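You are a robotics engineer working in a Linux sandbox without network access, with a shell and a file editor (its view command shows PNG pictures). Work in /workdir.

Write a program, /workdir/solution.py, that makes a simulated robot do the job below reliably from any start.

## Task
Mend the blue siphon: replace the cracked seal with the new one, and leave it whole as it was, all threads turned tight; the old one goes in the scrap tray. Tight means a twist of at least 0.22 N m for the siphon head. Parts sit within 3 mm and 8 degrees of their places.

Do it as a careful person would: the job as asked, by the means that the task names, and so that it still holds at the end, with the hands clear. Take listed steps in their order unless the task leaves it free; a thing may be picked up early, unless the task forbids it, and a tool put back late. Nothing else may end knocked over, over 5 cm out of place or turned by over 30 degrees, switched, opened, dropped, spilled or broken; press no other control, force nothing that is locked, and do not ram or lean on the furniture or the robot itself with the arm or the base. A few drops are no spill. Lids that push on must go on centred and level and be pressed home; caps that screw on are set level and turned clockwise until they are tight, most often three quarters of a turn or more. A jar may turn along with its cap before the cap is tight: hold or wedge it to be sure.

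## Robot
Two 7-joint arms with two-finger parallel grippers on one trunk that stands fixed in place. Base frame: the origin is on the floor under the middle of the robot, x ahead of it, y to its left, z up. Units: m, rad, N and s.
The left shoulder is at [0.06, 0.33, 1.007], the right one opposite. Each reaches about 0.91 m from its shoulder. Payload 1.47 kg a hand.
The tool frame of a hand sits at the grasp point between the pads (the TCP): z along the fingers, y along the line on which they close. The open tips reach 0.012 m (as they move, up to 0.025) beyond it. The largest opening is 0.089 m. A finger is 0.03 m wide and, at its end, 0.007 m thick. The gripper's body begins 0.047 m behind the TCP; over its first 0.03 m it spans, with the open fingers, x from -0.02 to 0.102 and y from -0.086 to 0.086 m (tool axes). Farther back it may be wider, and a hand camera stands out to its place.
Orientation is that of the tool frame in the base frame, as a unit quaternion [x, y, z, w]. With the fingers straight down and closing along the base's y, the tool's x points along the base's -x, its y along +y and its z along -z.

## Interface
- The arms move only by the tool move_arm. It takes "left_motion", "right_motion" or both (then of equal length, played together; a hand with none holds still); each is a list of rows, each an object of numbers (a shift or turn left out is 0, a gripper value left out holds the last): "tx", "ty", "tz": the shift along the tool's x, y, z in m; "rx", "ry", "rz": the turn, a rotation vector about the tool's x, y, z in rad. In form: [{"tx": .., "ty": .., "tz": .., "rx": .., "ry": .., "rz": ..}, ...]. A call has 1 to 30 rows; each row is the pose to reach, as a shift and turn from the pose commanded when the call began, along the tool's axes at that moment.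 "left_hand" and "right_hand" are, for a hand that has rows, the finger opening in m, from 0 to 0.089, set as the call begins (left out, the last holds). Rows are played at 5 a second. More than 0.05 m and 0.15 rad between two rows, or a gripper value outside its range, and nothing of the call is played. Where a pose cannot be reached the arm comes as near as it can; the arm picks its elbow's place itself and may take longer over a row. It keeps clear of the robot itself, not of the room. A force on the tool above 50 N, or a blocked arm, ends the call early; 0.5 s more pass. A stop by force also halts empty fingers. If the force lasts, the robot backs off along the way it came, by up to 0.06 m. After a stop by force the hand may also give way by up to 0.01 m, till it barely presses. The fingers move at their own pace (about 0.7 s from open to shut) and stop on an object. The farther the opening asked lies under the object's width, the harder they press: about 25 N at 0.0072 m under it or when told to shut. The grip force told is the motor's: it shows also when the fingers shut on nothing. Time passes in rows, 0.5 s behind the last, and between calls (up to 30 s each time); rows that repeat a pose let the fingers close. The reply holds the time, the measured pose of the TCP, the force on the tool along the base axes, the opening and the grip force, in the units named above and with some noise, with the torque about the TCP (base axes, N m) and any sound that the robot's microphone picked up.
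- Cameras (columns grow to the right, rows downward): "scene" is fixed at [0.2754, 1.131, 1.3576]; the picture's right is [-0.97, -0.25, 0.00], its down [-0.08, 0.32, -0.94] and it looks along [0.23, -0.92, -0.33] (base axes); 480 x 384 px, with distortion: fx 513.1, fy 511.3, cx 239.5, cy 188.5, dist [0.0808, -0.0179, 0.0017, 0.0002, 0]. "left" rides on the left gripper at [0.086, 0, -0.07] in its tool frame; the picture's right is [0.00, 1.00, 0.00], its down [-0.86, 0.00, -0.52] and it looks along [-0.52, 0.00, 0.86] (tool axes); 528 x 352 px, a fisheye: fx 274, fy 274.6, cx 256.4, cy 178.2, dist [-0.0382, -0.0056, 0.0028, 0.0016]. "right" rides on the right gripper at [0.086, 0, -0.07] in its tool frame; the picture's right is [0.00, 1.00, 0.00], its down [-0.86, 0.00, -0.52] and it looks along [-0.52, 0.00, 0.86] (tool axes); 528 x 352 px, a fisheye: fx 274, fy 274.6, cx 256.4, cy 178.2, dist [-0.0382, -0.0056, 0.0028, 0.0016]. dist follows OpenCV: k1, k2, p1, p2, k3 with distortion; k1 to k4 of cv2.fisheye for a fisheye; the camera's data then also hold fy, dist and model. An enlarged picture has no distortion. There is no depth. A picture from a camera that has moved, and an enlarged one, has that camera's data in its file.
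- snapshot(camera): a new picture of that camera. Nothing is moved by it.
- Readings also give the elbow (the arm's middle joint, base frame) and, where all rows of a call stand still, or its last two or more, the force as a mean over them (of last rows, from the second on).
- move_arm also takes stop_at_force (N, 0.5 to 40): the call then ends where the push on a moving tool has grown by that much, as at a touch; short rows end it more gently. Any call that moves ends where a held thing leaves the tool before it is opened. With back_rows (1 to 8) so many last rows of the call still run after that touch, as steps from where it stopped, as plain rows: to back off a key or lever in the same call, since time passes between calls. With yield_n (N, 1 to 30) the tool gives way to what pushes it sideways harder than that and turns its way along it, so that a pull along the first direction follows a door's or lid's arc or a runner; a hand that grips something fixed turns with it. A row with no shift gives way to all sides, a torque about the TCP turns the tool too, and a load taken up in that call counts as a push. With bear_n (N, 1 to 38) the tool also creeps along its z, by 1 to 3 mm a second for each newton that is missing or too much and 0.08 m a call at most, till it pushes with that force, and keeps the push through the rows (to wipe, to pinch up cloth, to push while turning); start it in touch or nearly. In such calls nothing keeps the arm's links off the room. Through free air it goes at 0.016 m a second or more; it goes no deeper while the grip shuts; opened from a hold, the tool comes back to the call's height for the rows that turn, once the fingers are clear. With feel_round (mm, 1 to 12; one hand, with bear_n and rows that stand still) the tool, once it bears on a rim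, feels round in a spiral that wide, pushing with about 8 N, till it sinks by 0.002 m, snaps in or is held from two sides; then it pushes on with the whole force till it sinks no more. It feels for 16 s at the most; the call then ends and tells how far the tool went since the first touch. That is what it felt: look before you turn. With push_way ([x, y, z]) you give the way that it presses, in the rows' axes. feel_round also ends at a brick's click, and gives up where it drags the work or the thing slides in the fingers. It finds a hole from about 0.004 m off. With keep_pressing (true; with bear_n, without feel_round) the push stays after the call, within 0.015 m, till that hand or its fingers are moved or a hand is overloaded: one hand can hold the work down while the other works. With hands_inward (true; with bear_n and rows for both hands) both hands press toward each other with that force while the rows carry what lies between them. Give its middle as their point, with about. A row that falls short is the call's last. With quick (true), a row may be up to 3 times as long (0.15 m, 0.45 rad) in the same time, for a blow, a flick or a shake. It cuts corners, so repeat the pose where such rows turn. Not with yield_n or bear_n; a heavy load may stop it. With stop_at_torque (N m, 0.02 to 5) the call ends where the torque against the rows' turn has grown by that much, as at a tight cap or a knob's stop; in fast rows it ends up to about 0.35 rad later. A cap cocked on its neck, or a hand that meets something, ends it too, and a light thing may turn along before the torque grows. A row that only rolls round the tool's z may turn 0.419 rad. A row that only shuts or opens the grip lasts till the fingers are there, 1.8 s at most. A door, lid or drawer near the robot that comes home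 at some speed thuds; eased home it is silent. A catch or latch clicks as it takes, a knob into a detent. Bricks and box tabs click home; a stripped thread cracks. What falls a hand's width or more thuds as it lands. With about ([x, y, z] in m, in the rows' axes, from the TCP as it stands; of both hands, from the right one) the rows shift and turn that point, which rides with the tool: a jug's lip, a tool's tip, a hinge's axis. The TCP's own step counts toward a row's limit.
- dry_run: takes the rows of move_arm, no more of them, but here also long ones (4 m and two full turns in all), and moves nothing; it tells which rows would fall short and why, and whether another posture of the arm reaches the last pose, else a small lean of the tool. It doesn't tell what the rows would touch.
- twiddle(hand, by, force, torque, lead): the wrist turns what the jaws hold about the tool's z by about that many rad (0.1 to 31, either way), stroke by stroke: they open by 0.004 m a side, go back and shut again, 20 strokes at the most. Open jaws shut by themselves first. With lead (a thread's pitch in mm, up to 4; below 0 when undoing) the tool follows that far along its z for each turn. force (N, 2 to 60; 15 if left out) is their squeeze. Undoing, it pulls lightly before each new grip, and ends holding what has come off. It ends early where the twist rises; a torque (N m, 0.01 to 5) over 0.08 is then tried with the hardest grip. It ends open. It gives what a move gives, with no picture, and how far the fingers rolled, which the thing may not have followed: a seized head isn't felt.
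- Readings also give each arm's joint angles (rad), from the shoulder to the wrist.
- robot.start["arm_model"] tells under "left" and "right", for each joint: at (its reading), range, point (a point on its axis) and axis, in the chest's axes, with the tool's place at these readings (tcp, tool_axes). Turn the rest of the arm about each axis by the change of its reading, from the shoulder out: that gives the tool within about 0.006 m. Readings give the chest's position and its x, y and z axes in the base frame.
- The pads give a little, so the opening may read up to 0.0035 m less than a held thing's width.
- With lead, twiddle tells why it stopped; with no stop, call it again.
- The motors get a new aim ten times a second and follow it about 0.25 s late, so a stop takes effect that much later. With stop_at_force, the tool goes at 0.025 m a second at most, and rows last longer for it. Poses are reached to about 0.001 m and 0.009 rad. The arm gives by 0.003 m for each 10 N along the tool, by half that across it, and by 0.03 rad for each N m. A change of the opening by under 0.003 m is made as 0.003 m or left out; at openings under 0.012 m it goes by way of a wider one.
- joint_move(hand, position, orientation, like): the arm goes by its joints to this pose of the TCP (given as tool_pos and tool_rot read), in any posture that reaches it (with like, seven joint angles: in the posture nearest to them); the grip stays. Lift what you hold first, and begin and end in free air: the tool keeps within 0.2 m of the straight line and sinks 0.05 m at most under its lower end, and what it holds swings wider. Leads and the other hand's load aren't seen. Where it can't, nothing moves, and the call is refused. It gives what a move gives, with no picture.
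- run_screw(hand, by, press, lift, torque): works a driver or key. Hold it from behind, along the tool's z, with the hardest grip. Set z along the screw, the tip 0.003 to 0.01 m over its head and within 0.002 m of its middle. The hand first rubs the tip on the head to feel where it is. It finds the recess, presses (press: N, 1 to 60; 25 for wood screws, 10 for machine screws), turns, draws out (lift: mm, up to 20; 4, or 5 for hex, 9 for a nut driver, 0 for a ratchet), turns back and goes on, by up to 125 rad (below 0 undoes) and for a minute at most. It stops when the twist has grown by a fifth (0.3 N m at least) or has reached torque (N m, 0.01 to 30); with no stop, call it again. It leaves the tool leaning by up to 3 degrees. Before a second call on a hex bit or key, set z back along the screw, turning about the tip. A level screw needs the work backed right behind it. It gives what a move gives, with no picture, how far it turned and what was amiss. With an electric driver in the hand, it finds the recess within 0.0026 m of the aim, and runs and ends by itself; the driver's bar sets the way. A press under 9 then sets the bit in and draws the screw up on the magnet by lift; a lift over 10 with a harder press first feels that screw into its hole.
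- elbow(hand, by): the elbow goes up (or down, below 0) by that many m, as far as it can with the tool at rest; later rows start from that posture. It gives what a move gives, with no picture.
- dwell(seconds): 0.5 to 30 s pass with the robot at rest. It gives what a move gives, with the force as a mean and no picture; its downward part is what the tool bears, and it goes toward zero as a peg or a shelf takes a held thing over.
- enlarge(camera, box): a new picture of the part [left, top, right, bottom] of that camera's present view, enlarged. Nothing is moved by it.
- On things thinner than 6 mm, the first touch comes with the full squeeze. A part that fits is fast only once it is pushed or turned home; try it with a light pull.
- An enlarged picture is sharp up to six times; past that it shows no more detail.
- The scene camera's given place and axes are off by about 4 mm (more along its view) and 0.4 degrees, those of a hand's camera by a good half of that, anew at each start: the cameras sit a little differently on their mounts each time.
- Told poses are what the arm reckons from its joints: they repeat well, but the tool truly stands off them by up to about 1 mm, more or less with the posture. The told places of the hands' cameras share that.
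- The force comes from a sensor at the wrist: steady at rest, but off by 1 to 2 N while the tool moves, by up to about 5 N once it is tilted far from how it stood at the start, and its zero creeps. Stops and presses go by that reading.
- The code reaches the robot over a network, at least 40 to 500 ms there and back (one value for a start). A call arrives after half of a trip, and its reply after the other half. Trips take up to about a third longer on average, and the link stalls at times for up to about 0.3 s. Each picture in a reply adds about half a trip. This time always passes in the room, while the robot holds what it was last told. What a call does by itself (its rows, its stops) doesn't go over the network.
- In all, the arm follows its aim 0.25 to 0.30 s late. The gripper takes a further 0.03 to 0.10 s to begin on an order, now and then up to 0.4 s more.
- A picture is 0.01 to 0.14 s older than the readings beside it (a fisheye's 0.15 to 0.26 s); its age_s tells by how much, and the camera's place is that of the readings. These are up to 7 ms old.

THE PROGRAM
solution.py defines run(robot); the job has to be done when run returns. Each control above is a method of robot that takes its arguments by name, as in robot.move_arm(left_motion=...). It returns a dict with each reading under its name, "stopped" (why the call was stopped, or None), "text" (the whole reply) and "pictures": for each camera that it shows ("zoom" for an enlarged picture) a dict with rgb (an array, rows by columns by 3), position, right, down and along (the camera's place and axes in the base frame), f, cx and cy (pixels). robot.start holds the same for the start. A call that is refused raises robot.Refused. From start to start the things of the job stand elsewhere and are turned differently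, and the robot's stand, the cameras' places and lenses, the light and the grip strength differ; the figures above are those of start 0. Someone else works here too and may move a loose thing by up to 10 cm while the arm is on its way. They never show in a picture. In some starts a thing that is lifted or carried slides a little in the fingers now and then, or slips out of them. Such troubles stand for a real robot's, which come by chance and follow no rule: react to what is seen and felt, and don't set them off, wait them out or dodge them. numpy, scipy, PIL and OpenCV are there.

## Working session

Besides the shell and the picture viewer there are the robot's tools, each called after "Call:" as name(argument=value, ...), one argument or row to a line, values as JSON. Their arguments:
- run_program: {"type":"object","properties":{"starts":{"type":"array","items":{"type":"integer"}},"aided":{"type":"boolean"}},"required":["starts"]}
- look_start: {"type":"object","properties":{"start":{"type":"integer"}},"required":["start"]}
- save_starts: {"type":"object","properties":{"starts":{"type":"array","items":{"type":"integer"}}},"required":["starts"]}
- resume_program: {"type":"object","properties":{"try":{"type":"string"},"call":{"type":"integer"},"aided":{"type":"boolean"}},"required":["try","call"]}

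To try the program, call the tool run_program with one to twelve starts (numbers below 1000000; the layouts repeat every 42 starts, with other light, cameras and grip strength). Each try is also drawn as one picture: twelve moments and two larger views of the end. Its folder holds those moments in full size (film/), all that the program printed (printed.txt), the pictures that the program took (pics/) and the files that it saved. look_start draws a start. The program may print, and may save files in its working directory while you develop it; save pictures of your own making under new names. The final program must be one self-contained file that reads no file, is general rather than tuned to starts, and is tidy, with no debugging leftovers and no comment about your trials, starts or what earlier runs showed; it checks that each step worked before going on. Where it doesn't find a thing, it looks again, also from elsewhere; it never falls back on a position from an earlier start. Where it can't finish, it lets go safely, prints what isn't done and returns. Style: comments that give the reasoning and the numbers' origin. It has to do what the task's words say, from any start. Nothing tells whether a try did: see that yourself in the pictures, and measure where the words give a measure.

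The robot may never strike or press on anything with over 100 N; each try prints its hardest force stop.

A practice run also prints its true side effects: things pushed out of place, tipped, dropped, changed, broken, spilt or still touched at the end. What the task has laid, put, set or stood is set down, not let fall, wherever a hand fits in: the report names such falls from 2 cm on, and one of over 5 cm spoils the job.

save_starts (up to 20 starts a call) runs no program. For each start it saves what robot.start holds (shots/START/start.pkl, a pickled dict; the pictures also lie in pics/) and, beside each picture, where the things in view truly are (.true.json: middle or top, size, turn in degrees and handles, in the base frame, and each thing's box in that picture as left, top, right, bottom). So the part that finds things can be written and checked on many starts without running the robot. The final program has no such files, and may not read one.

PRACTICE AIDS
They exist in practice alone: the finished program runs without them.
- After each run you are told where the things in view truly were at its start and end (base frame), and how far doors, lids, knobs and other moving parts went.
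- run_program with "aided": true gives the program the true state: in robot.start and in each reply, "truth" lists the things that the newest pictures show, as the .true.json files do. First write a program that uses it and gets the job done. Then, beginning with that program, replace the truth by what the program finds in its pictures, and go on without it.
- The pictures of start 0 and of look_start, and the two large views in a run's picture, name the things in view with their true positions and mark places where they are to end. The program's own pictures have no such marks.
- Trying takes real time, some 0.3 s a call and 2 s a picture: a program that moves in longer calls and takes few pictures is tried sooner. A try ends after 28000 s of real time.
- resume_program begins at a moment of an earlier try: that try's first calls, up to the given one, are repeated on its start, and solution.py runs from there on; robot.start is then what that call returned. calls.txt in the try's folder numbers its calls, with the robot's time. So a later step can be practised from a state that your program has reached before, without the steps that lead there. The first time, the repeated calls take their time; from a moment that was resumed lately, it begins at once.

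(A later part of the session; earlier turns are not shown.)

```bash
cd /workdir; cat src/p1_base.py src/p2_view.py
```

```text
"""Mend the blue siphon: swap its cracked seal for the new one.

The head is unscrewed and set aside, the brass valve that stands in the seal is set aside, the cracked seal
goes into the scrap tray, and the siphon is put together again as its instruction board shows: seal (stem
down), valve, head. One hand holds the flask's neck while the other turns the head.

Lengths are in m, angles in rad, places in the base frame unless a comment says otherwise.
"""
from collections import namedtuple
from contextlib import suppress
from dataclasses import dataclass, replace
from itertools import product

import cv2
import numpy as np
from scipy.spatial.transform import Rotation

DEG = np.pi / 180
UP = np.array([0.0, 0.0, 1.0])


class Unfinished(Exception):
    """The job can't be taken any further; the message says why."""


class Dropped(Exception):
    """A part has slipped out of the fingers."""


def wrap(angle):
    return (angle + np.pi) % (2 * np.pi) - np.pi


def heading(angle):
    return np.array([np.cos(angle), np.sin(angle)])


def bearing(vector):
    return np.arctan2(vector[1], vector[0])


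def yaw_of(axes):
    """The turn about the vertical of a frame whose y axis is about level."""
    return np.arctan2(-axes[0, 1], axes[1, 1])


def at(xy, z):
    """Points with these ground coordinates at height z."""
    xy = np.asarray(xy, float)[..., :2]
    xy, z = np.broadcast_arrays(xy, np.asarray(z, float)[..., None])
    return np.concatenate([xy, z[..., :1]], axis=-1)


def apart(a, b):
    return float(np.hypot(a[0] - b[0], a[1] - b[1]))


# ---------------------------------------------------------------------------------------------------------
# The things. Their sizes are measured on enlarged pictures of them; their places are always looked up.
# ---------------------------------------------------------------------------------------------------------
TABLE = 0.74                      # height of the table top
LINER = TABLE + 0.004             # and of the floors of the dish and the tray
FLASK_RADIUS = 0.042
NECK_GRIP = TABLE + 0.145         # the neck is bare from 0.126 to 0.163 up, and a finger is 0.03 wide
NECK_WIDTH = 0.042
PITCH = 0.003                     # of the head's thread
THREAD = 1074 * DEG               # from where the thread starts to where the head is tight
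STIFFNESS = 0.0135 / DEG          # N m: how the twist rises as the head comes to bear on the seal
TIGHT = 0.31                      # N m: the 0.22 asked, the thread's own drag of 0.04, and 0.05 for the sensor
LOOSE = PITCH * THREAD / (2 * np.pi)        # so it stands this much higher on the thread's start
# Twelve times in a turn, the seal snags in the neck: there a jog can make it spring up and throw the valve
# off. One such turn is where it lies square to the flask, so it is set in midway between two of them.
SNAG = 30 * DEG


def turned(*profile):
    """The corners of a round piece, from pairs of radius and height in mm."""
    circle = heading(np.arange(0, 360, 7.5) * DEG).T
    return np.concatenate([at(radius * circle, height) for radius, height in profile]) / 1000


def bar(width, *profile):
    """The corners of a flat piece, from its side view in mm."""
    return np.array([(x, side * width / 2, z) for x, z in profile for side in (-1, 1)]) / 1000


def pipe(radius, *ends):
    """The corners of a straight pipe with round ends, from the side view of its middle line in mm."""
    ball = turned(*(radius * heading(np.arange(-60, 61, 30) * DEG).T))[::3]
    return np.concatenate([ball + np.array([x, 0, z]) / 1000 for x, z in ends])


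@dataclass(eq=False)
class Thing:
    """Heights count from the thing's foot, except seat. The head's x axis points along its spout."""
    name: str
    shape: dict             # convex pieces, listed under the tone that sets them off from their surroundings
    radius: float
    top: float              # height of the edge by which it is located
    face: dict = None       # what shows clearly of it from above, where that isn't its whole shape
    yaws: tuple = (0,)      # the turns (degrees) at which it looks different
    rests: tuple = ()       # how it can rest besides upright: a lean, and a roll about its own axis (degrees)
    seat: float = 0.0       # height of its foot when it is home in the flask
    catch: float = 0.0      # it stops more than this short of its seat when it lands on the edge there
    band: float = 0.0       # the height at which it is gripped
    width: float = 0.0      # what the opening reads on it, lightly gripped
    gape: float = 0.0       # the opening on the way down

    def corners(self):
        return np.concatenate([piece for pieces in self.shape.values() for piece in pieces] + [np.zeros((1, 3))])

    # What it means when the thing stops so far short of its seat. It may have slid down in the fingers by 0.005.
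    def is_home(self, short):
        return -0.005 < short <= self.catch

    def is_on_edge(self, short):
        return self.catch < short < self.catch + 0.007


LEVER = [bar(13.6, (1.7, 70.4), (-51.3, 63.9), (-51, 59.5), (3.5, 65.3)),
         bar(13.6, (-51.3, 63.9), (-56.8, 53.9), (-55.5, 51.6), (-51, 59.5))]
DOME = turned((24.3, 20), (24.3, 49), (23.4, 54), (22.3, 58), (19.5, 61), (10, 65))
COLLAR = turned((23.5, 1.2), (25.8, 3.5), (25.8, 20.5))
SPOUT = [pipe(5.2, (20, 52.2), (44.3, 52.2)), pipe(5.2, (46, 51.2), (53, 36.4))]
# The rests with leans up to 30 degrees are askew on the flask; the others are the flat sides of a part's hull.
HEAD = Thing("head", {"red": LEVER, "grey": [DOME, COLLAR, *SPOUT]}, face={"red": LEVER, "grey": [DOME]},
             radius=0.026, top=0.052, yaws=range(0, 360, 10),
             rests=(*product((15, 30), (0, 180)), (60, 180), *product((93,), (-108, -73, 73, 108)),
                    *product((142,), (-100, -57, 57, 100)), (162, 0), (173, 180)),
             seat=TABLE + 0.163, catch=0.005, band=0.0235, width=0.0488, gape=0.076)
# A fallen head may lie on something grey. Then only its lever and its black collar are sure to show.
FALLEN_HEAD = {"red": LEVER, "dark": [COLLAR]}
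VALVE = Thing("valve", {"yellow": [turned((5.2, 0), (5.9, 2), (5.9, 6)), turned((10.2, 6), (10.2, 17.9), (4, 19.6)),
                                   turned((4, 19), (4, 25))]}, face={"yellow": [turned((10.35, 17), (10.35, 17.8))]},
              radius=0.0105, top=0.018, rests=((20, 0), (53, 0), (90, 0), (133, 0)),
              seat=TABLE + 0.183, catch=0.0035, band=0.012, width=0.0208, gape=0.044)
NEW_SEAL = Thing("new seal", {"red": [turned((10.5, 0), (10.5, 7)), turned((16.8, 7), (16.8, 17.5))]},
                 radius=0.017, top=0.018, rests=((20, 0), (47, 0), (90, 0), (160, 0)),
                 seat=TABLE + 0.171, catch=0.005, band=0.012, width=0.0315, gape=0.052)
OLD_SEAL = replace(NEW_SEAL, name="cracked seal", shape={"dark": NEW_SEAL.shape["red"]})
# The neck is located by the black hole in the floor of its bore, which is sharper than its chamfered rim.
NECK = Thing("flask", {"bright": [turned((19.55, 14.5), (19.55, 15))]}, radius=0.02, top=0.0058,
             face={"dark": [turned((3.9, 5.7), (3.9, 5.8))]}, seat=HEAD.seat)
TRAY = Thing("scrap tray", {"yellow": [bar(100, (-50, 27), (-50, 28), (50, 28), (50, 27))]},
             radius=0.071, top=0.028, yaws=range(0, 90, 5))
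MENDED = [NECK, NEW_SEAL, VALVE, HEAD]          # from the bottom up


class Lie(namedtuple("Lie", "foot axes")):
    """How a thing lies: the place of its foot, and its axes."""

    def place(self, points):
        return self.foot + np.asarray(points) @ self.axes.T

    def shifted(self, by):
        return Lie(self.foot + by, self.axes)

    @property
    def upright(self):
        return self.axes[2, 2] > np.cos(8 * DEG)


def resting(thing, xy, floor, yaw=0.0, lean=0.0, roll=0.0):
    """The lie that leans toward yaw, with the gripped band over xy and the lowest corner on the floor."""
    axes = Rotation.from_euler("zyz", [roll, lean, yaw]).as_matrix()
    return Lie(at(xy[:2] - thing.band * axes[:2, 2], floor - (thing.corners() @ axes[2]).min()), axes)


def all_round(thing, xy, floor, lean, roll):
    """The lies in one of the thing's rests, in all directions."""
    return [resting(thing, xy, floor, yaw * DEG, lean * DEG, roll * DEG) for yaw in range(0, 360, 12)]


def fallen(thing, lie):
    """Whether this is the head, leaning by more than it can while it sits askew on the flask."""
    return thing is HEAD and lie.axes[2, 2] < np.cos(45 * DEG)


def shape_of(thing, lie):
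    return FALLEN_HEAD if fallen(thing, lie) else thing.shape


def middle(thing, lie):
    return lie.place(thing.band * UP)


def floor_of(thing, lie):
    return lie.place(thing.corners())[:, 2].min()


# ---------------------------------------------------------------------------------------------------------
# Pictures
# ---------------------------------------------------------------------------------------------------------
# Hue range (degrees) and saturation range of each paint. Sun and shade change a paint's brightness tenfold
# but these only a little, so brightness is left out.
PAINTS = {
    "red": (-20, 21, 0.60, 1.0),
    "yellow": (33, 57, 0.60, 1.0),
    "flask": (198, 234, 0.66, 1.0),
    "table": (183, 226, 0.20, 0.66),
}


def paint_mask(rgb, paint):
    hue, saturation, value = cv2.split(cv2.cvtColor(rgb.astype(np.float32) / 255, cv2.COLOR_RGB2HSV))
    low, high, pale, deep = PAINTS[paint]
    # Below 4 % of full brightness the grain decides the hue.
    return ((hue - low) % 360 <= high - low) & (saturation >= pale) & (saturation <= deep) & (value > 0.04)


class View:
    """A picture with its camera. shift corrects the camera's told place."""

    def __init__(self, picture, shift=(0.0, 0.0, 0.0)):
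        self.picture = picture
        self.rgb = np.asarray(picture["rgb"])
        self.position = np.array(picture["position"], float) + shift
        u, _, vt = np.linalg.svd(np.array([picture["right"], picture["down"], picture["along"]], float).T)
        self.axes = u @ vt

    def project(self, points):
        """Pixels of points; those behind the camera come out far outside the picture."""
        x, y, z = np.moveaxis((np.asarray(points, float) - self.position) @ self.axes, -1, 0)
        model, k = self.picture.get("model"), self.picture.get("dist")
        if model == "fisheye":
            r = np.hypot(x, y) + 1e-12
            t = np.arctan2(r, z)
            scale = t * (1 + k[0] * t**2 + k[1] * t**4 + k[2] * t**6 + k[3] * t**8) / r
            u, v, valid = x * scale, y * scale, t < 1.0          # the lens goes black beyond 1 rad
        else:
            valid = z > 0.5 * np.hypot(x, y)
            u, v = x / np.where(valid, z, 1), y / np.where(valid, z, 1)
            if model == "radial":
                r2 = u * u + v * v
                gain = 1 + k[0] * r2 + k[1] * r2**2 + k[4] * r2**3
                u, v = (u * gain + 2 * k[2] * u * v + k[3] * (r2 + 2 * u * u),
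                        v * gain + k[2] * (r2 + 2 * v * v) + 2 * k[3] * u * v)
        f = self.picture["f"]
        pixels = np.stack([f * u + self.picture["cx"], self.picture.get("fy", f) * v + self.picture["cy"]], -1)
        return np.where(valid[..., None], pixels, -1e3)

    def sees(self, points):
        pixels = self.project(points)
        return ((pixels >= 0) & (pixels <= np.array(self.rgb.shape[1::-1]) - 1)).all(-1)

    def sample(self, points, image=None):
        """Values of the picture, or of an image made from it, at a 2-d array of points; 0 where unseen."""
        image = self.rgb if image is None else image
        pixels = self.project(points).astype(np.float32)
        return cv2.remap(image.astype(np.float32), pixels[..., 0], pixels[..., 1], cv2.INTER_LINEAR)

    def share(self, paint, points):
        return self.sample(points, paint_mask(self.rgb, paint))


def square(centre, half, cell):
    """Ground coordinates of a square of cells: x grows along the first index, y along the second."""
    steps = np.arange(-half, half + cell / 2, cell)
    return np.stack(np.meshgrid(centre[0] + steps, centre[1] + steps, indexing="ij"), -1)


def ring_mean(image, inner, outer, cell):
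    """For each cell, the image's mean between two distances from it."""
    distance = np.linalg.norm(square((0, 0), np.ceil(outer / cell) * cell, cell), axis=-1)
    kernel = ((distance >= inner) & (distance <= outer)).astype(np.float32)
    return cv2.filter2D(image.astype(np.float32), -1, kernel / kernel.sum(), borderType=cv2.BORDER_CONSTANT)


def peak(score, cells):
    index = np.unravel_index(np.argmax(score), score.shape)
    return cells[index], float(score[index])


# ---------------------------------------------------------------------------------------------------------
# Finding things from afar. Each view is laid onto level planes; a thing lies where the views agree.
# ---------------------------------------------------------------------------------------------------------
CELL = 0.004
FIELD = square((0.58, 0.0), 0.42, CELL)         # all of the table that the arms can reach


def spot_flask(views):
    """The flask's axis: deep blue fills its body in every view, and ends at its sides."""
    score = np.zeros(FIELD.shape[:2])
    for view in views:
        blue = paint_mask(view.rgb, "flask")
        away = FIELD - view.position[:2]
        across = away[..., ::-1] * [-1, 1] / (np.linalg.norm(away, axis=-1, keepdims=True) + 1e-9)
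        weights = {-0.055: -0.5, -0.03: 1, 0.0: 1, 0.03: 1, 0.055: -0.5}
        heights = (0.03, 0.05, 0.07, 0.09)
        seen = sum(weight * view.sample(at(FIELD + offset * across, TABLE + z), blue)
                   for offset, weight in weights.items() for z in heights) / (3 * len(heights))
        # The root favours a place that all views support over one that a single view fills.
        score += np.sqrt(np.clip(seen, 0, 1))
    place, best = peak(cv2.GaussianBlur(score, (0, 0), 1.5), FIELD)
    return place if best > 1.15 else None


def bare_table(views, flask):
    """Cells that show the table's paint in a view that isn't looking at them through the flask."""
    votes = np.zeros(FIELD.shape[:2])
    for view in views:
        hidden = np.zeros(votes.shape, bool)
        for z in np.arange(0.0, 0.14, 0.02):
            crossing = FIELD + (view.position[:2] - FIELD) * z / (view.position[2] - TABLE)
            hidden |= np.linalg.norm(crossing - flask, axis=-1) < FLASK_RADIUS + 0.008
        votes += (view.share("table", at(FIELD, TABLE)) > 0.5) & ~hidden
    bare = cv2.morphologyEx((votes > 0).astype(np.uint8), cv2.MORPH_OPEN, np.ones((3, 3), np.uint8))
    labels = cv2.connectedComponents(bare, connectivity=4)[1]
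    around = labels[(np.linalg.norm(FIELD - flask, axis=-1) < 0.15) & (bare > 0)]
    return labels == np.bincount(around).argmax() if around.size else bare > 0


def inland(bare):
    """For each cell, how far it lies inside the table's edge."""
    table = cv2.fillConvexPoly(np.zeros(bare.shape, np.uint8), cv2.convexHull(cv2.findNonZero(np.uint8(bare))), 1)
    return cv2.distanceTransform(table, cv2.DIST_L2, 5) * CELL


def spot_board(bare):
    """The x of the instruction board's foot: behind it, only narrow strips of the table show."""
    widths = bare.sum(axis=1)
    rows = np.flatnonzero(widths > 0.4 * widths.max())
    return FIELD[rows[-1], 0, 0] - 0.02          # the board may stand askew by that much


def spot_tray(views, bare):
    """The middle of the yellow tray, which is 0.1 wide and 0.028 high."""
    yellow = [view.share("yellow", at(FIELD, TABLE + 0.014)) for view in views]
    agreed = np.minimum(sum(yellow), 2) / 2
    score = ring_mean(agreed, 0, 0.05, CELL) - ring_mean(agreed, 0.07, 0.085, CELL)
    place, best = peak(score * (ring_mean(bare, 0.07, 0.1, CELL) > 0.2), FIELD)
    return place if best > 0.4 else None


def spot_new_seal(views, bare):
    """A red ring at table level, seen twice. The board's red drawings have no table around them."""
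    scores = []
    for view in views:
        red = view.share("red", at(FIELD, TABLE + 0.016))
        scores.append(np.clip(ring_mean(red, 0, 0.017, CELL) - 2 * ring_mean(red, 0.028, 0.04, CELL), 0, 1))
    second = np.sort(scores, axis=0)[-2]
    place, best = peak(second * (ring_mean(bare, 0.05, 0.1, CELL) > 0.2), FIELD)
    return place if best > 0.3 else None


def dish_yaw(views, dish):
    """The turn of the square dish, to about a degree: four times the slope's bearing is the same on all sides."""
    ground = square(dish, 0.07, 0.001)
    distance = np.linalg.norm(ground - dish, axis=-1)
    rim = (distance > 0.034) & (distance < 0.058)
    total = 0
    for view in views:
        dx, dy = np.gradient(cv2.GaussianBlur(view.share("table", at(ground, TABLE + 0.008)), (0, 0), 2))
        total += np.sum(((dx**2 + dy**2) * np.exp(4j * np.arctan2(dy, dx)))[rim])
    return np.angle(total) / 4
```

```bash
cd /workdir; cat src/p3_fine.py src/p4_arm.py
```

```text
# ---------------------------------------------------------------------------------------------------------
# Measuring things from close by: a model's outline is laid onto the edges in the picture.
# ---------------------------------------------------------------------------------------------------------
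# A tone is the least of some weighted sums of log red, log green, log blue and 1. Logarithms make it the same
# in sun and shade; the weights make the step from the surroundings to the thing about 1 or more.
TONES = {"red": [(2, -2, 0, 0)], "yellow": [(0, 2, -2, 0), (-3, 3, 0, 2.4)], "grey": [(3, 0, -3, 0)],
         "dark": [(0, 0, -2, 0), (-2, 0, 0, 1), (3, 0, -3, 2.25)], "bright": [(2, 0, 0, 0)]}
# Steel on the blue table makes such a step too. So an edge counts only where the tone inside it reaches this
# much: half of what the part's own paint has at its palest.
PALEST = {"red": 0.5, "yellow": 0.6, "dark": 1.0, "grey": -np.inf, "bright": -np.inf}

# The ways a fit may move its model: each row is a shift and a turn, in the base frame.
SLIDE, RISE, SPIN = np.eye(6)[:2], np.eye(6)[2:3], np.eye(6)[5:]


class Patch:
    """The tones that a view shows around a point, laid on the level plane through that point."""

    def __init__(self, view, tones, centre, half, cell):
        self.eye, self.level, self.cell = view.position, centre[2], cell
        grid = square(centre, half, cell).transpose(1, 0, 2)
        self.corner = grid[0, 0]
        blur = max(0.5 * cell * view.picture["f"] / np.linalg.norm(centre - self.eye), 0.8)
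        # 4 % of full brightness is added so that the grain in dark places doesn't count.
        logs = cv2.GaussianBlur(np.log(view.rgb.astype(np.float32) / 255 + 0.04), (0, 0), blur)
        logs = np.where(view.sees(at(grid, self.level))[..., None], view.sample(at(grid, self.level), logs), np.nan)
        self.images = {tone: np.min([logs @ np.float32(form[:3]) + form[3] for form in TONES[tone]], axis=0)
                       for tone in tones}

    def flat(self, points):
        rays = points - self.eye
        return (self.eye[:2] + rays[..., :2] / rays[..., 2:] * (self.level - self.eye[2]) - self.corner) / self.cell

    def outline(self, pieces, lie, spacing):
        """Points on the pieces' common outline, their outward directions in the patch, and their weights.

        Lower edges weigh less: seen at a glancing angle, the wall above them mirrors what lies around it.
        """
        solids = [lie.place(piece) for piece in pieces]
        flats = [self.flat(solid).astype(np.float32) for solid in solids]
        hulls = [cv2.convexHull(flat, returnPoints=False)[:, 0] for flat in flats]
        found = []
        for solid, flat, hull in zip(solids, flats, hulls):
            ring = np.r_[hull, hull[0]]
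            sides = np.diff(flat[ring], axis=0)
            marks = np.r_[0, np.cumsum(np.linalg.norm(sides, axis=1))]
            along = np.arange(spacing / 2 / self.cell, marks[-1], spacing / self.cell)
            side = sides[np.searchsorted(marks, along) - 1]
            normals = side[:, ::-1] * [1, -1] / np.linalg.norm(side, axis=1, keepdims=True)
            points = np.stack([np.interp(along, marks, values) for values in solid[ring].T], axis=1)
            weights = np.where(points[:, 2] > solid[:, 2].mean() - 0.005, 1.0, 0.25)
            free = [all(cv2.pointPolygonTest(f[h], tuple(pixel), False) < 0 for f, h in zip(flats, hulls))
                    for pixel in self.flat(points) + normals * 0.0005 / self.cell]
            found.append((points[free], normals[free], weights[free]))
        return map(np.concatenate, zip(*found))


def extent(shape, lie):
    """The middle of a shape as it lies, and its radius about that."""
    points = lie.place(np.concatenate([piece for pieces in shape.values() for piece in pieces]))
    centre = (points.min(axis=0) + points.max(axis=0)) / 2
    return centre, np.linalg.norm(points - centre, axis=1).max()


def match(view, shape, lies, reach, count=1):
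    """Shift each lie over level ground, by up to reach, to where most of its outline is on edges.

    Returns pairs of that share and the lie, the best first; for each lie, count such places.
    """
    cell, band = 0.001, 2           # the tone is compared 2 mm inside and outside the outline
    centre, size = extent(shape, lies[0])
    patch = Patch(view, shape, centre, reach + 3 * size + 0.04, cell)
    n = round(reach / cell)
    shifts = square((0, 0), n * cell, cell).transpose(1, 0, 2)
    results = []
    for lie in lies:
        score, total = np.zeros(shifts.shape[:2], np.float32), 0.0
        for tone, pieces in shape.items():
            points, normals, weights = patch.outline(pieces, lie, 0.002)
            pairs = patch.flat(points)[:, None] + np.array([[-band], [band]]) * normals[:, None]
            for pair, weight in zip(np.rint(pairs).astype(int), weights):
                inner, outer = (patch.images[tone][v - n:v + n + 1, u - n:u + n + 1] for u, v in pair)
                score += weight * np.fmin(np.fmax(inner - outer, 0), 1) * (inner > PALEST[tone])
            total += weights.sum()
        score = cv2.GaussianBlur(score / total, (0, 0), 1.0)
        # What lies above the patch's plane is nearer to the camera, so it moves by less.
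        scale = (patch.eye[2] - points[:, 2].mean()) / (patch.eye[2] - patch.level)
        for _ in range(count):
            shift, best = peak(score, shifts)
            results.append((best, lie.shifted(at(shift * scale, 0.0))))
            score[np.linalg.norm(shifts - shift, axis=-1) < 2 * size] = 0
    return sorted(results, key=lambda result: -result[0])


def settle(view, shape, lie, *freedoms):
    """Draw the outline onto the nearest edges.

    Returns the share of the outline that ends within 0.4 mm of an edge, and the lie.
    """
    cell, freedoms = 0.0002, np.concatenate(freedoms)
    centre, size = extent(shape, lie)
    patch = Patch(view, shape, centre, 1.3 * size + 0.012, cell)
    for reach in (0.003, 0.002, 0.001, 0.001):
        pivot = extent(shape, lie)[0]
        offsets = np.arange(-round(reach / cell) - 1, round(reach / cell) + 2)
        found = []
        for tone, pieces in shape.items():
            points, normals, weights = patch.outline(pieces, lie, 0.0006)
            pixels = patch.flat(points)
            probes = (pixels[:, None] + offsets[:, None] * normals[:, None]).astype(np.float32)
            profile = cv2.remap(patch.images[tone], probes[..., 0], probes[..., 1], cv2.INTER_LINEAR,
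                                borderMode=cv2.BORDER_REPLICATE)
            fall = np.fmax(profile[:, :-2] - profile[:, 2:], 0) * (profile > PALEST[tone]).any(axis=1)[:, None]
            fall *= np.abs(np.arange(fall.shape[1]) - fall.argmax(axis=1)[:, None]) <= 2
            steps = fall.sum(axis=1) / 2
            misses = cell * (fall @ offsets[1:-1]) / (2 * steps + 1e-9)
            speeds = freedoms[:, None, :3] + np.cross(freedoms[:, None, 3:], points - pivot)
            slopes = ((patch.flat(points + 1e-5 * speeds) - pixels) * normals).sum(axis=-1).T * cell / 1e-5
            found.append((slopes, misses, np.minimum(steps, 1), weights))
        slopes, misses, steps, weights = map(np.concatenate, zip(*found))
        amounts = np.zeros(len(freedoms))
        for spread in np.geomspace(reach, 0.0002, 8):        # edges of other things count less and less
            trust = np.sqrt(weights * steps / (1 + ((misses - slopes @ amounts) / spread)**2))
            amounts = np.linalg.lstsq(slopes * trust[:, None], misses * trust, rcond=1e-4)[0]
        shift, turn = np.split(amounts @ freedoms, 2)
        if np.linalg.norm(shift) > 0.015 or np.linalg.norm(turn) > 0.6:      # there is no such thing here
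            return 0.0, lie
        turn = Rotation.from_rotvec(turn).as_matrix()
        lie = Lie(pivot + turn @ (lie.foot - pivot) + shift, turn @ lie.axes)
    return np.average((np.abs(misses - slopes @ amounts) < 0.0004) & (steps > 0.25), weights=weights), lie


def right_end_up(view, lie, stem, step):
    """The lie of a seal or the valve, turned over if the picture shows its other end.

    The outline is the same from both. But where the stem, of this radius, points to the camera, the shading
    changes by more than this step nearly all round its edge.
    """
    sight = view.position - lie.foot
    facing = sight @ lie.axes[:, 2] / np.linalg.norm(sight)
    if abs(facing) < 0.7:           # from the side, the stem stands out of the outline
        return lie
    over = Lie(lie.place(0.0243 * UP), lie.axes * [-1, 1, -1])         # with its wide part in the same place
    face_on, stem_on = (lie, over) if facing > 0 else (over, lie)
    radii = stem + np.arange(-0.0015, 0.0016, 0.00025)
    shade = view.sample(stem_on.place(at(radii[:, None, None] * heading(np.arange(0, 360, 5) * DEG).T, 0.0)),
                        cv2.GaussianBlur(np.log(view.rgb.mean(axis=-1) / 255 + 0.04), (0, 0), 1.0))
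    steps = np.abs(shade[4:] - shade[:-4]).max(axis=0)
    return stem_on if np.percentile(steps, 25) > step else face_on


def tipped_fits(view, part, xy, floor, reach):
    """Pairs of share and lie, for the ways in which the part can rest other than upright."""
    for rest in part.rests:
        lies = all_round(part, xy, floor, *rest)
        shape, shifts = shape_of(part, lies[0]), [SLIDE]
        fits = match(view, shape, lies, reach)[:4]
        if shape is FALLEN_HEAD:        # it may have stayed on top of the bars of a grate, which are 0.024 high
            fits += match(view, shape, all_round(part, xy, floor + 0.024, *rest), reach)[:4]
            shifts.append(RISE)
        for lie in [lie for score, lie in fits if score > 0.4]:
            # A round part looks the same however it is turned about its own axis.
            turns = np.c_[np.zeros((3, 3)), lie.axes.T][:3 if part is HEAD else 2]
            share, lie = settle(view, shape, lie, turns, *shifts)
            if fallen(part, lie):       # from the side, the head's model is a millimetre off
                share = match(view, FALLEN_HEAD, [lie], 0.002)[0][0] - 0.1
            if not lie.upright:
                yield share - 0.1, lie      # it has more ways to fit by chance


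def recognise(view, thing, guess, reach):
    """How the thing lies, if it is within reach of the guess, else None. Its height comes from its size."""
    xy, floor, face = middle(thing, guess), floor_of(thing, guess), thing.face or thing.shape
    freedoms = [SLIDE] + [SPIN] * (len(thing.yaws) > 1)
    # No picture tells the turn of a round part, so it keeps that of the guess.
    lies = [resting(thing, xy, floor, yaw_of(guess.axes) + yaw * DEG) for yaw in thing.yaws]
    score, rough = match(view, face, lies, reach)[0]
    share, lie = settle(view, face, rough, *freedoms)
    if thing.rests:         # with its height free, an outline may also swell onto the edge of what lies under it
        free_share, free = settle(view, face, rough, *freedoms, RISE)
        if free_share > share - 0.05 and abs(free.foot[2] - floor) < 0.015:
            share, lie = free_share, free
    fits = [(share if score > 0.4 else 0.0, lie)]
    # Nine tenths of a round part's outline lie on edges, but only seven tenths of the head's, which is partly
    # grey on grey. With a quarter less, the thing may have tipped.
    if fits[0][0] < (0.55 if thing is HEAD else 0.68):
        fits += tipped_fits(view, thing, xy, floor, reach)
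    share, lie = max(fits, key=lambda fit: fit[0])
    if thing is VALVE and not lie.upright:
        # Its flanks mirror the table, and may show no sharp edge. The rough match is then still over 0.75; on
        # the tray's rim, the only other yellow thing near, it stays under 0.55.
        share = max(share, match(view, thing.shape, [lie], 0.002)[0][0] - 0.15)
    if share < (0.35 if thing in (HEAD, TRAY) else 0.5):
        return None
    inside = (lie.place(thing.corners()) + middle(thing, lie)) / 2
    if thing is OLD_SEAL and view.share("red", inside[None]).mean() > 0.15:
        return None             # on a light ground, the new seal passes for dark too
    if thing is NEW_SEAL:
        lie = right_end_up(view, lie, 0.0105, 0.055)        # its two ends give up to 0.03 and from 0.09
    if thing is VALVE and lie.upright:
        lie = right_end_up(view, lie, 0.006, 0.2)           # up to 0.06 and about 0.5
    if thing is not HEAD and not lie.upright:       # a round part: let its x axis lie the way it leans
        axis = lie.axes[:, 2]
        lie = resting(thing, middle(thing, lie), floor, bearing(axis), np.arccos(np.clip(axis[2], -1, 1)))
    return lie


def clutter(view, part, lie):
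    """Points on whatever stands within the fingers' span round a small part on the table."""
    covered = np.uint8(~(paint_mask(view.rgb, "table") | paint_mask(view.rgb, "flask")))
    centre = middle(part, lie)
    own = view.project(centre + 1.25 * (lie.place(part.corners()) - centre))
    cv2.fillConvexPoly(covered, cv2.convexHull(np.int32(own)), 0)
    # The things here are about 0.025 high. So a cell is taken if the sight is barred both low and high over it.
    ground = square(centre, part.gape / 2 + 0.014, 0.002)
    taken = np.minimum(*(view.sample(at(ground, TABLE + z), covered) for z in (0.008, 0.02))) > 0.5
    taken = cv2.morphologyEx(np.uint8(taken), cv2.MORPH_OPEN, np.ones((2, 2), np.uint8), anchor=(0, 0)) > 0
    return np.concatenate([at(ground[taken], TABLE + z) for z in (0.005, 0.025)])


def levelled(view, thing, lie, floor):
    """The lie, moved along the line of sight until it rests on a floor of this height."""
    ray = lie.place(thing.top * UP) - view.position
    return lie.shifted(ray * (floor - floor_of(thing, lie)) / ray[2])


# ---------------------------------------------------------------------------------------------------------
# The arms
# ---------------------------------------------------------------------------------------------------------
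# A pose of the TCP. At tilt 0 the fingers point down and the hand's camera looks along the bearing yaw;
# tilt leans the hand about the line on which the fingers close, so that a round part stays upright in them.
# At tilt -90 degrees the fingers are level and point along yaw, with the camera underneath.
# yaw is not wrapped, because the last joint has only one turn: it says which way round the wrist is wound.
Pose = namedtuple("Pose", "pos yaw tilt")

CAMERA = np.array([0.086, 0.0, -0.07])      # in the tool frame
ARM_SPAN = 0.648                            # shoulder to wrist at full stretch, by robot.start["arm_model"]
WRIST_BACK, WRIST_SIDE = 0.247, 0.076       # the wrist lies so far behind the TCP and beside the tool's axis
ROW_TURN = 0.14                             # the rows' limit is 0.15 rad
FELL_SHORT = "the arm fell short"


def tool_axes(yaw, tilt=0.0):
    c, s = np.cos(yaw), np.sin(yaw)
    return np.array([[-c, -s, 0], [-s, c, 0], [0, 0, -1.0]]) @ Rotation.from_rotvec([0, tilt, 0]).as_matrix()


def raised(pose, by):
    return pose._replace(pos=pose.pos + by * UP)


def between(a, b, share):
    return Pose(*(x + (y - x) * share for x, y in zip(a, b)))


def tip_length(opening):
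    """How far the finger tips reach beyond the TCP: they swing on links of 0.055, so 0.012 to 0.025."""
    return np.sqrt(0.055**2 - (opening / 2 - 0.009)**2) - 0.030


class Arm:
    """One arm, driven by poses in the base frame.

    Rows count from the pose last commanded, which no reply tells. So that pose is reckoned here (aim_pos,
    aim_axes), and drawn toward the measured one after each free move: the next move then makes up for
    what friction and rounding have left over.
    """

    def __init__(self, robot, side):
        self.robot, self.side = robot, side
        self.sign = 1 if side == "left" else -1
        self.shoulder = np.array([0.06, 0.33 * self.sign, 1.007])
        self.read(robot.start)
        self.aim_pos, self.aim_axes = self.pos, self.axes
        self.opening = self.width
        self.pose = Pose(self.pos, self.wound(self.pos, self.measured_yaw(0.0)), 0.0)
        self.load = None            # the part in the fingers
        self.grip = None            # and how it lies in the tool frame
        self.camera_error = None    # tool frame; known once the camera has seen a thing from two sides

    def read(self, reply):
        self.pos = np.array(reply[self.side + "_tool_pos"], float)
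        self.axes = Rotation.from_quat(reply[self.side + "_tool_rot"]).as_matrix()
        self.joints = np.array(reply[self.side + "_joint angles"], float)
        self.twist = reply[self.side + "_ft_torque"][2]               # against a clockwise turn
        self.width = reply[self.side + "_grip_width"]
        self.gripping = reply[self.side + "_gripper_force"] > 2       # empty fingers read under 0.5 N

    def measured_yaw(self, near):
        return near + wrap(yaw_of(self.axes) - near)

    def hold(self, part, lie):
        """Note a part as gripped. The pads have drawn it to the middle between them."""
        grip = Lie(self.axes.T @ (lie.foot - self.pos), self.axes.T @ lie.axes)
        self.load, self.grip = part, grip.shifted([0, -middle(part, grip)[1], 0])

    def carried(self):
        return Lie(self.pos + self.axes @ self.grip.foot, self.axes @ self.grip.axes)

    def balls(self):
        """Balls that cover the hand and its load."""
        return np.vstack([hand_balls(self.opening)] + ([part_balls(self.load, self.grip)] if self.load else []))

    # What the arm can do ---------------------------------------------------------------------------------

    def yaw_range(self, pos, margin=20 * DEG):
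        """The last joint stops where the camera comes round between the hand and the shoulder."""
        middle = bearing(pos - self.shoulder) + self.sign * np.pi
        return middle - np.pi + margin, middle + np.pi - margin

    def wound(self, pos, yaw):
        """The same yaw, as the wrist has to be wound for it."""
        middle = np.mean(self.yaw_range(pos))
        return middle + wrap(yaw - middle)

    def yaws_like(self, pos, yaw, step, margin=20 * DEG):
        """The yaws within that range that differ from this one by whole steps."""
        low, high = self.yaw_range(pos, margin)
        return np.arange(low + (yaw - low) % step, high, step)

    def slack(self, pose):
        """How much farther the arm could stretch."""
        along = tool_axes(pose.yaw, pose.tilt)[:, 2]
        way = pose.pos - WRIST_BACK * along - self.shoulder
        lengthwise = way @ along
        return ARM_SPAN - np.hypot(lengthwise, np.linalg.norm(way - lengthwise * along) - WRIST_SIDE)

    def within_reach(self, pose):
        """The pose, drawn in toward the shoulder as far as the arm needs."""
        inward = at(heading(bearing(self.shoulder - pose.pos)), 0.0)
        for _ in range(3):
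            pose = pose._replace(pos=pose.pos + inward * max(0.0, 0.006 - self.slack(pose)))
        return pose

    # Moving ----------------------------------------------------------------------------------------------

    def play(self, poses, opening=None, **options):
        """One call of move_arm through these poses. Returns why it stopped early, or None."""
        rows = [np.r_[self.aim_axes.T @ (pose.pos - self.aim_pos),
                      Rotation.from_matrix(self.aim_axes.T @ tool_axes(pose.yaw, pose.tilt)).as_rotvec()]
                for pose in poses]
        options[self.side + "_motion"] = [dict(zip(("tx", "ty", "tz", "rx", "ry", "rz"), map(float, row)))
                                          for row in rows]
        if opening is not None:
            options[self.side + "_hand"] = self.opening = float(opening)
        reply = self.robot.move_arm(**options)
        self.read(reply)
        first, last = self.pose, poses[-1]
        stopped = reply["stopped"]
        if stopped or np.linalg.norm(self.pos - last.pos) > 0.008:
            yaw = self.measured_yaw((first.yaw + last.yaw) / 2)
            tilt = np.arctan2(self.axes[2, 0], -self.axes[2, 2])
            self.pose, self.aim_pos, self.aim_axes = Pose(self.pos, yaw, tilt), self.pos, self.axes
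            stopped = stopped or FELL_SHORT
        else:
            self.pose, self.aim_pos, self.aim_axes = last, last.pos, tool_axes(last.yaw, last.tilt)
        if self.load and ("left the tool" in (stopped or "") or not self.gripping):
            raise Dropped(f"the {self.load.name} has slipped out of the fingers")
        return stopped

    def go(self, goal, step=0.035, free=True, opening=None, **options):
        """Go straight to a pose. free: nothing pushes on the tool, so its reading shows the aim's error."""
        start = self.pose
        turn = np.hypot(goal.yaw - start.yaw, goal.tilt - start.tilt)
        count = int(np.ceil(max(np.linalg.norm(goal.pos - start.pos) / step, turn / ROW_TURN, 1e-9)))
        poses = [self.within_reach(between(start, goal, i / count)) for i in range(1, count)] + [goal]
        # 20 rows turn by less than half a turn, beyond which a rotation vector is ambiguous.
        size = int(np.ceil(count / np.ceil(count / (20 if turn > 2.8 else 30))))
        for first in range(0, count, size):
            stopped = self.play(poses[first:first + size], opening if first == 0 else None, **options)
            if stopped:
                return stopped
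        if free:
            self.aim_pos = self.aim_pos + 0.6 * (self.pos - self.aim_pos)
            error = Rotation.from_matrix(self.axes @ self.aim_axes.T).as_rotvec()
            self.aim_axes = Rotation.from_rotvec(0.4 * error).as_matrix() @ self.aim_axes
        return None

    @property
    def twisted(self):
        """Joints 1 and 3 drift in opposite ways when the elbow passes over the shoulder. They end at 3.05,
        and in that posture reaching out by 0.15 m takes joint 1 another 0.7 rad on."""
        return abs(self.joints[0]) > 2.3 or abs(self.joints[2]) > 2.9

    def untwist(self):
        """Swing into the plain posture, with shoulder, elbow and wrist in one upright plane. Needs free air."""
        pose = self.pose
        like = [-self.sign * bearing(pose.pos - self.shoulder), 0.4, 0.0, 1.6, 0.0, 1.3,
                self.sign * (pose.yaw - np.mean(self.yaw_range(pose.pos)))]
        turn = Rotation.from_matrix(tool_axes(pose.yaw, pose.tilt))
        self.read(self.robot.joint_move(hand=self.side, position=pose.pos.tolist(),
                                        orientation=turn.as_quat().tolist(), like=np.array(like).tolist()))
        self.aim_pos, self.aim_axes = self.pos, self.axes

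    def fingers(self, opening):
        """Set the opening with the arm at rest; the fingers need up to 1.1 s, four rows and the pause after."""
        self.opening = float(opening)
        order = {self.side + "_motion": [dict(tx=0.0)] * 4, self.side + "_hand": self.opening}
        for _ in range(2):          # a jolt may stop the call, and the fingers with it
            reply = self.robot.move_arm(**order)
            self.read(reply)
            if not reply["stopped"]:
                break
            self.aim_pos, self.aim_axes = self.pos, self.axes

    def press(self, push, turn=0.0, **options):
        """Bear down with this force, then turn under it. The tool stays wherever that leaves it."""
        shares = (0, 0, 0) + (0, 0, 1 / 3, 2 / 3, 1) * bool(turn)
        options[self.side + "_motion"] = [dict(rz=-turn * share) for share in shares]
        self.read(self.robot.move_arm(bear_n=push, **options))
        self.pose = self.pose._replace(pos=self.pos, yaw=self.measured_yaw(self.pose.yaw))
        self.aim_pos, self.aim_axes = self.pos, self.axes

    # Looking ---------------------------------------------------------------------------------------------

    def camera_shift(self):
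        return np.zeros(3) if self.camera_error is None else self.axes @ self.camera_error

    def steady(self):
        """A picture is up to 0.26 s older than its readings, and the arm creeps on for about a second."""
        self.read(self.robot.dwell(seconds=0.8))

    def snapshot(self):
        self.steady()
        return View(self.robot.snapshot(camera=self.side)["pictures"][self.side], self.camera_shift())

    def close_up(self, point, radius):
        """An enlarged picture of a ball about this point."""
        lens = dict(self.robot.start["pictures"][self.side])
        # The camera looks 31 degrees inward from the fingers' direction.
        mount = np.array([[0, -0.856, -0.517], [1, 0, 0], [0, -0.517, 0.856]])
        lens["position"] = self.pos + self.axes @ CAMERA
        lens["right"], lens["down"], lens["along"] = (self.axes @ mount).T
        view = View(lens)
        if not view.sees(point):
            return self.snapshot()
        half = max(lens["f"] * radius / np.linalg.norm(point - view.position), 40)
        size = np.array(view.rgb.shape[1::-1])
        box = np.r_[np.maximum(view.project(point) - half, 0), np.minimum(view.project(point) + half, size)]
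        self.steady()
        reply = self.robot.enlarge(camera=self.side, box=[float(edge) for edge in box])
        return View(reply["pictures"]["zoom"], self.camera_shift())


# ---------------------------------------------------------------------------------------------------------
# Room for the hand
# ---------------------------------------------------------------------------------------------------------
Column = namedtuple("Column", "xy radius bottom top")

# Balls (x, y, z, radius in the tool frame) that cover the camera with its strut, the body and the wrist.
BODY_BALLS = [(*CAMERA, 0.026), (0.06, 0, -0.105, 0.02), (-0.045, 0, -0.13, 0.028), (0, 0, -0.2, 0.05),
              (0, 0, -0.25, 0.05)] + [(0, y, z, 0.042) for y in (-0.018, 0.018) for z in (-0.1, -0.15)]


def hand_balls(opening, tips=True):
    """Balls that cover the hand; without tips, only what lies behind the fingers."""
    balls = BODY_BALLS + [(0, side * (opening / 2 + 0.022), -0.06, 0.022) for side in (-1, 1)]
    if tips:
        for side in (-1, 1):
            balls.append((0, side * (opening / 2 + 0.012), -0.015, 0.017))
            balls += [(x, side * (opening / 2 + 0.005), tip_length(opening) - 0.008, 0.008) for x in (-0.008, 0.008)]
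    return np.array(balls, float)


def part_balls(part, lie):
    """Balls that cover a part. The head's lever and spout stand out by 0.06, on opposite sides."""
    balls = np.array([(0, 0, part.radius, part.radius)])
    if part is HEAD:
        balls = np.array([(0, 0, 0.026, 0.031), (0, 0, 0.045, 0.026)]
                         + [(x, 0, z, 0.018) for x in (-0.045, 0.045) for z in (0.037, 0.062)])
    return np.c_[lie.place(balls[:, :3]), balls[:, 3]]


def clearance(poses, balls, columns, board):
    """For each pose, the least gap between the balls and the columns or the instruction board."""
    centres = np.array([pose.pos + balls[:, :3] @ tool_axes(pose.yaw, pose.tilt).T for pose in poses])
    # The board's foot runs across the table at x = board; it leans back by more than 25 degrees.
    gaps = (board - centres[..., 0]) * np.cos(25 * DEG) + (centres[..., 2] - TABLE) * np.sin(25 * DEG)
    for column in columns:
        beside = np.linalg.norm(centres[..., :2] - column.xy, axis=-1) - column.radius
        over = np.maximum(centres[..., 2] - column.top, column.bottom - centres[..., 2])
        outside = np.hypot(np.maximum(beside, 0), np.maximum(over, 0))
        gaps = np.minimum(gaps, outside + np.minimum(np.maximum(beside, over), 0))
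    return (gaps - balls[:, 3]).min(axis=1)
```

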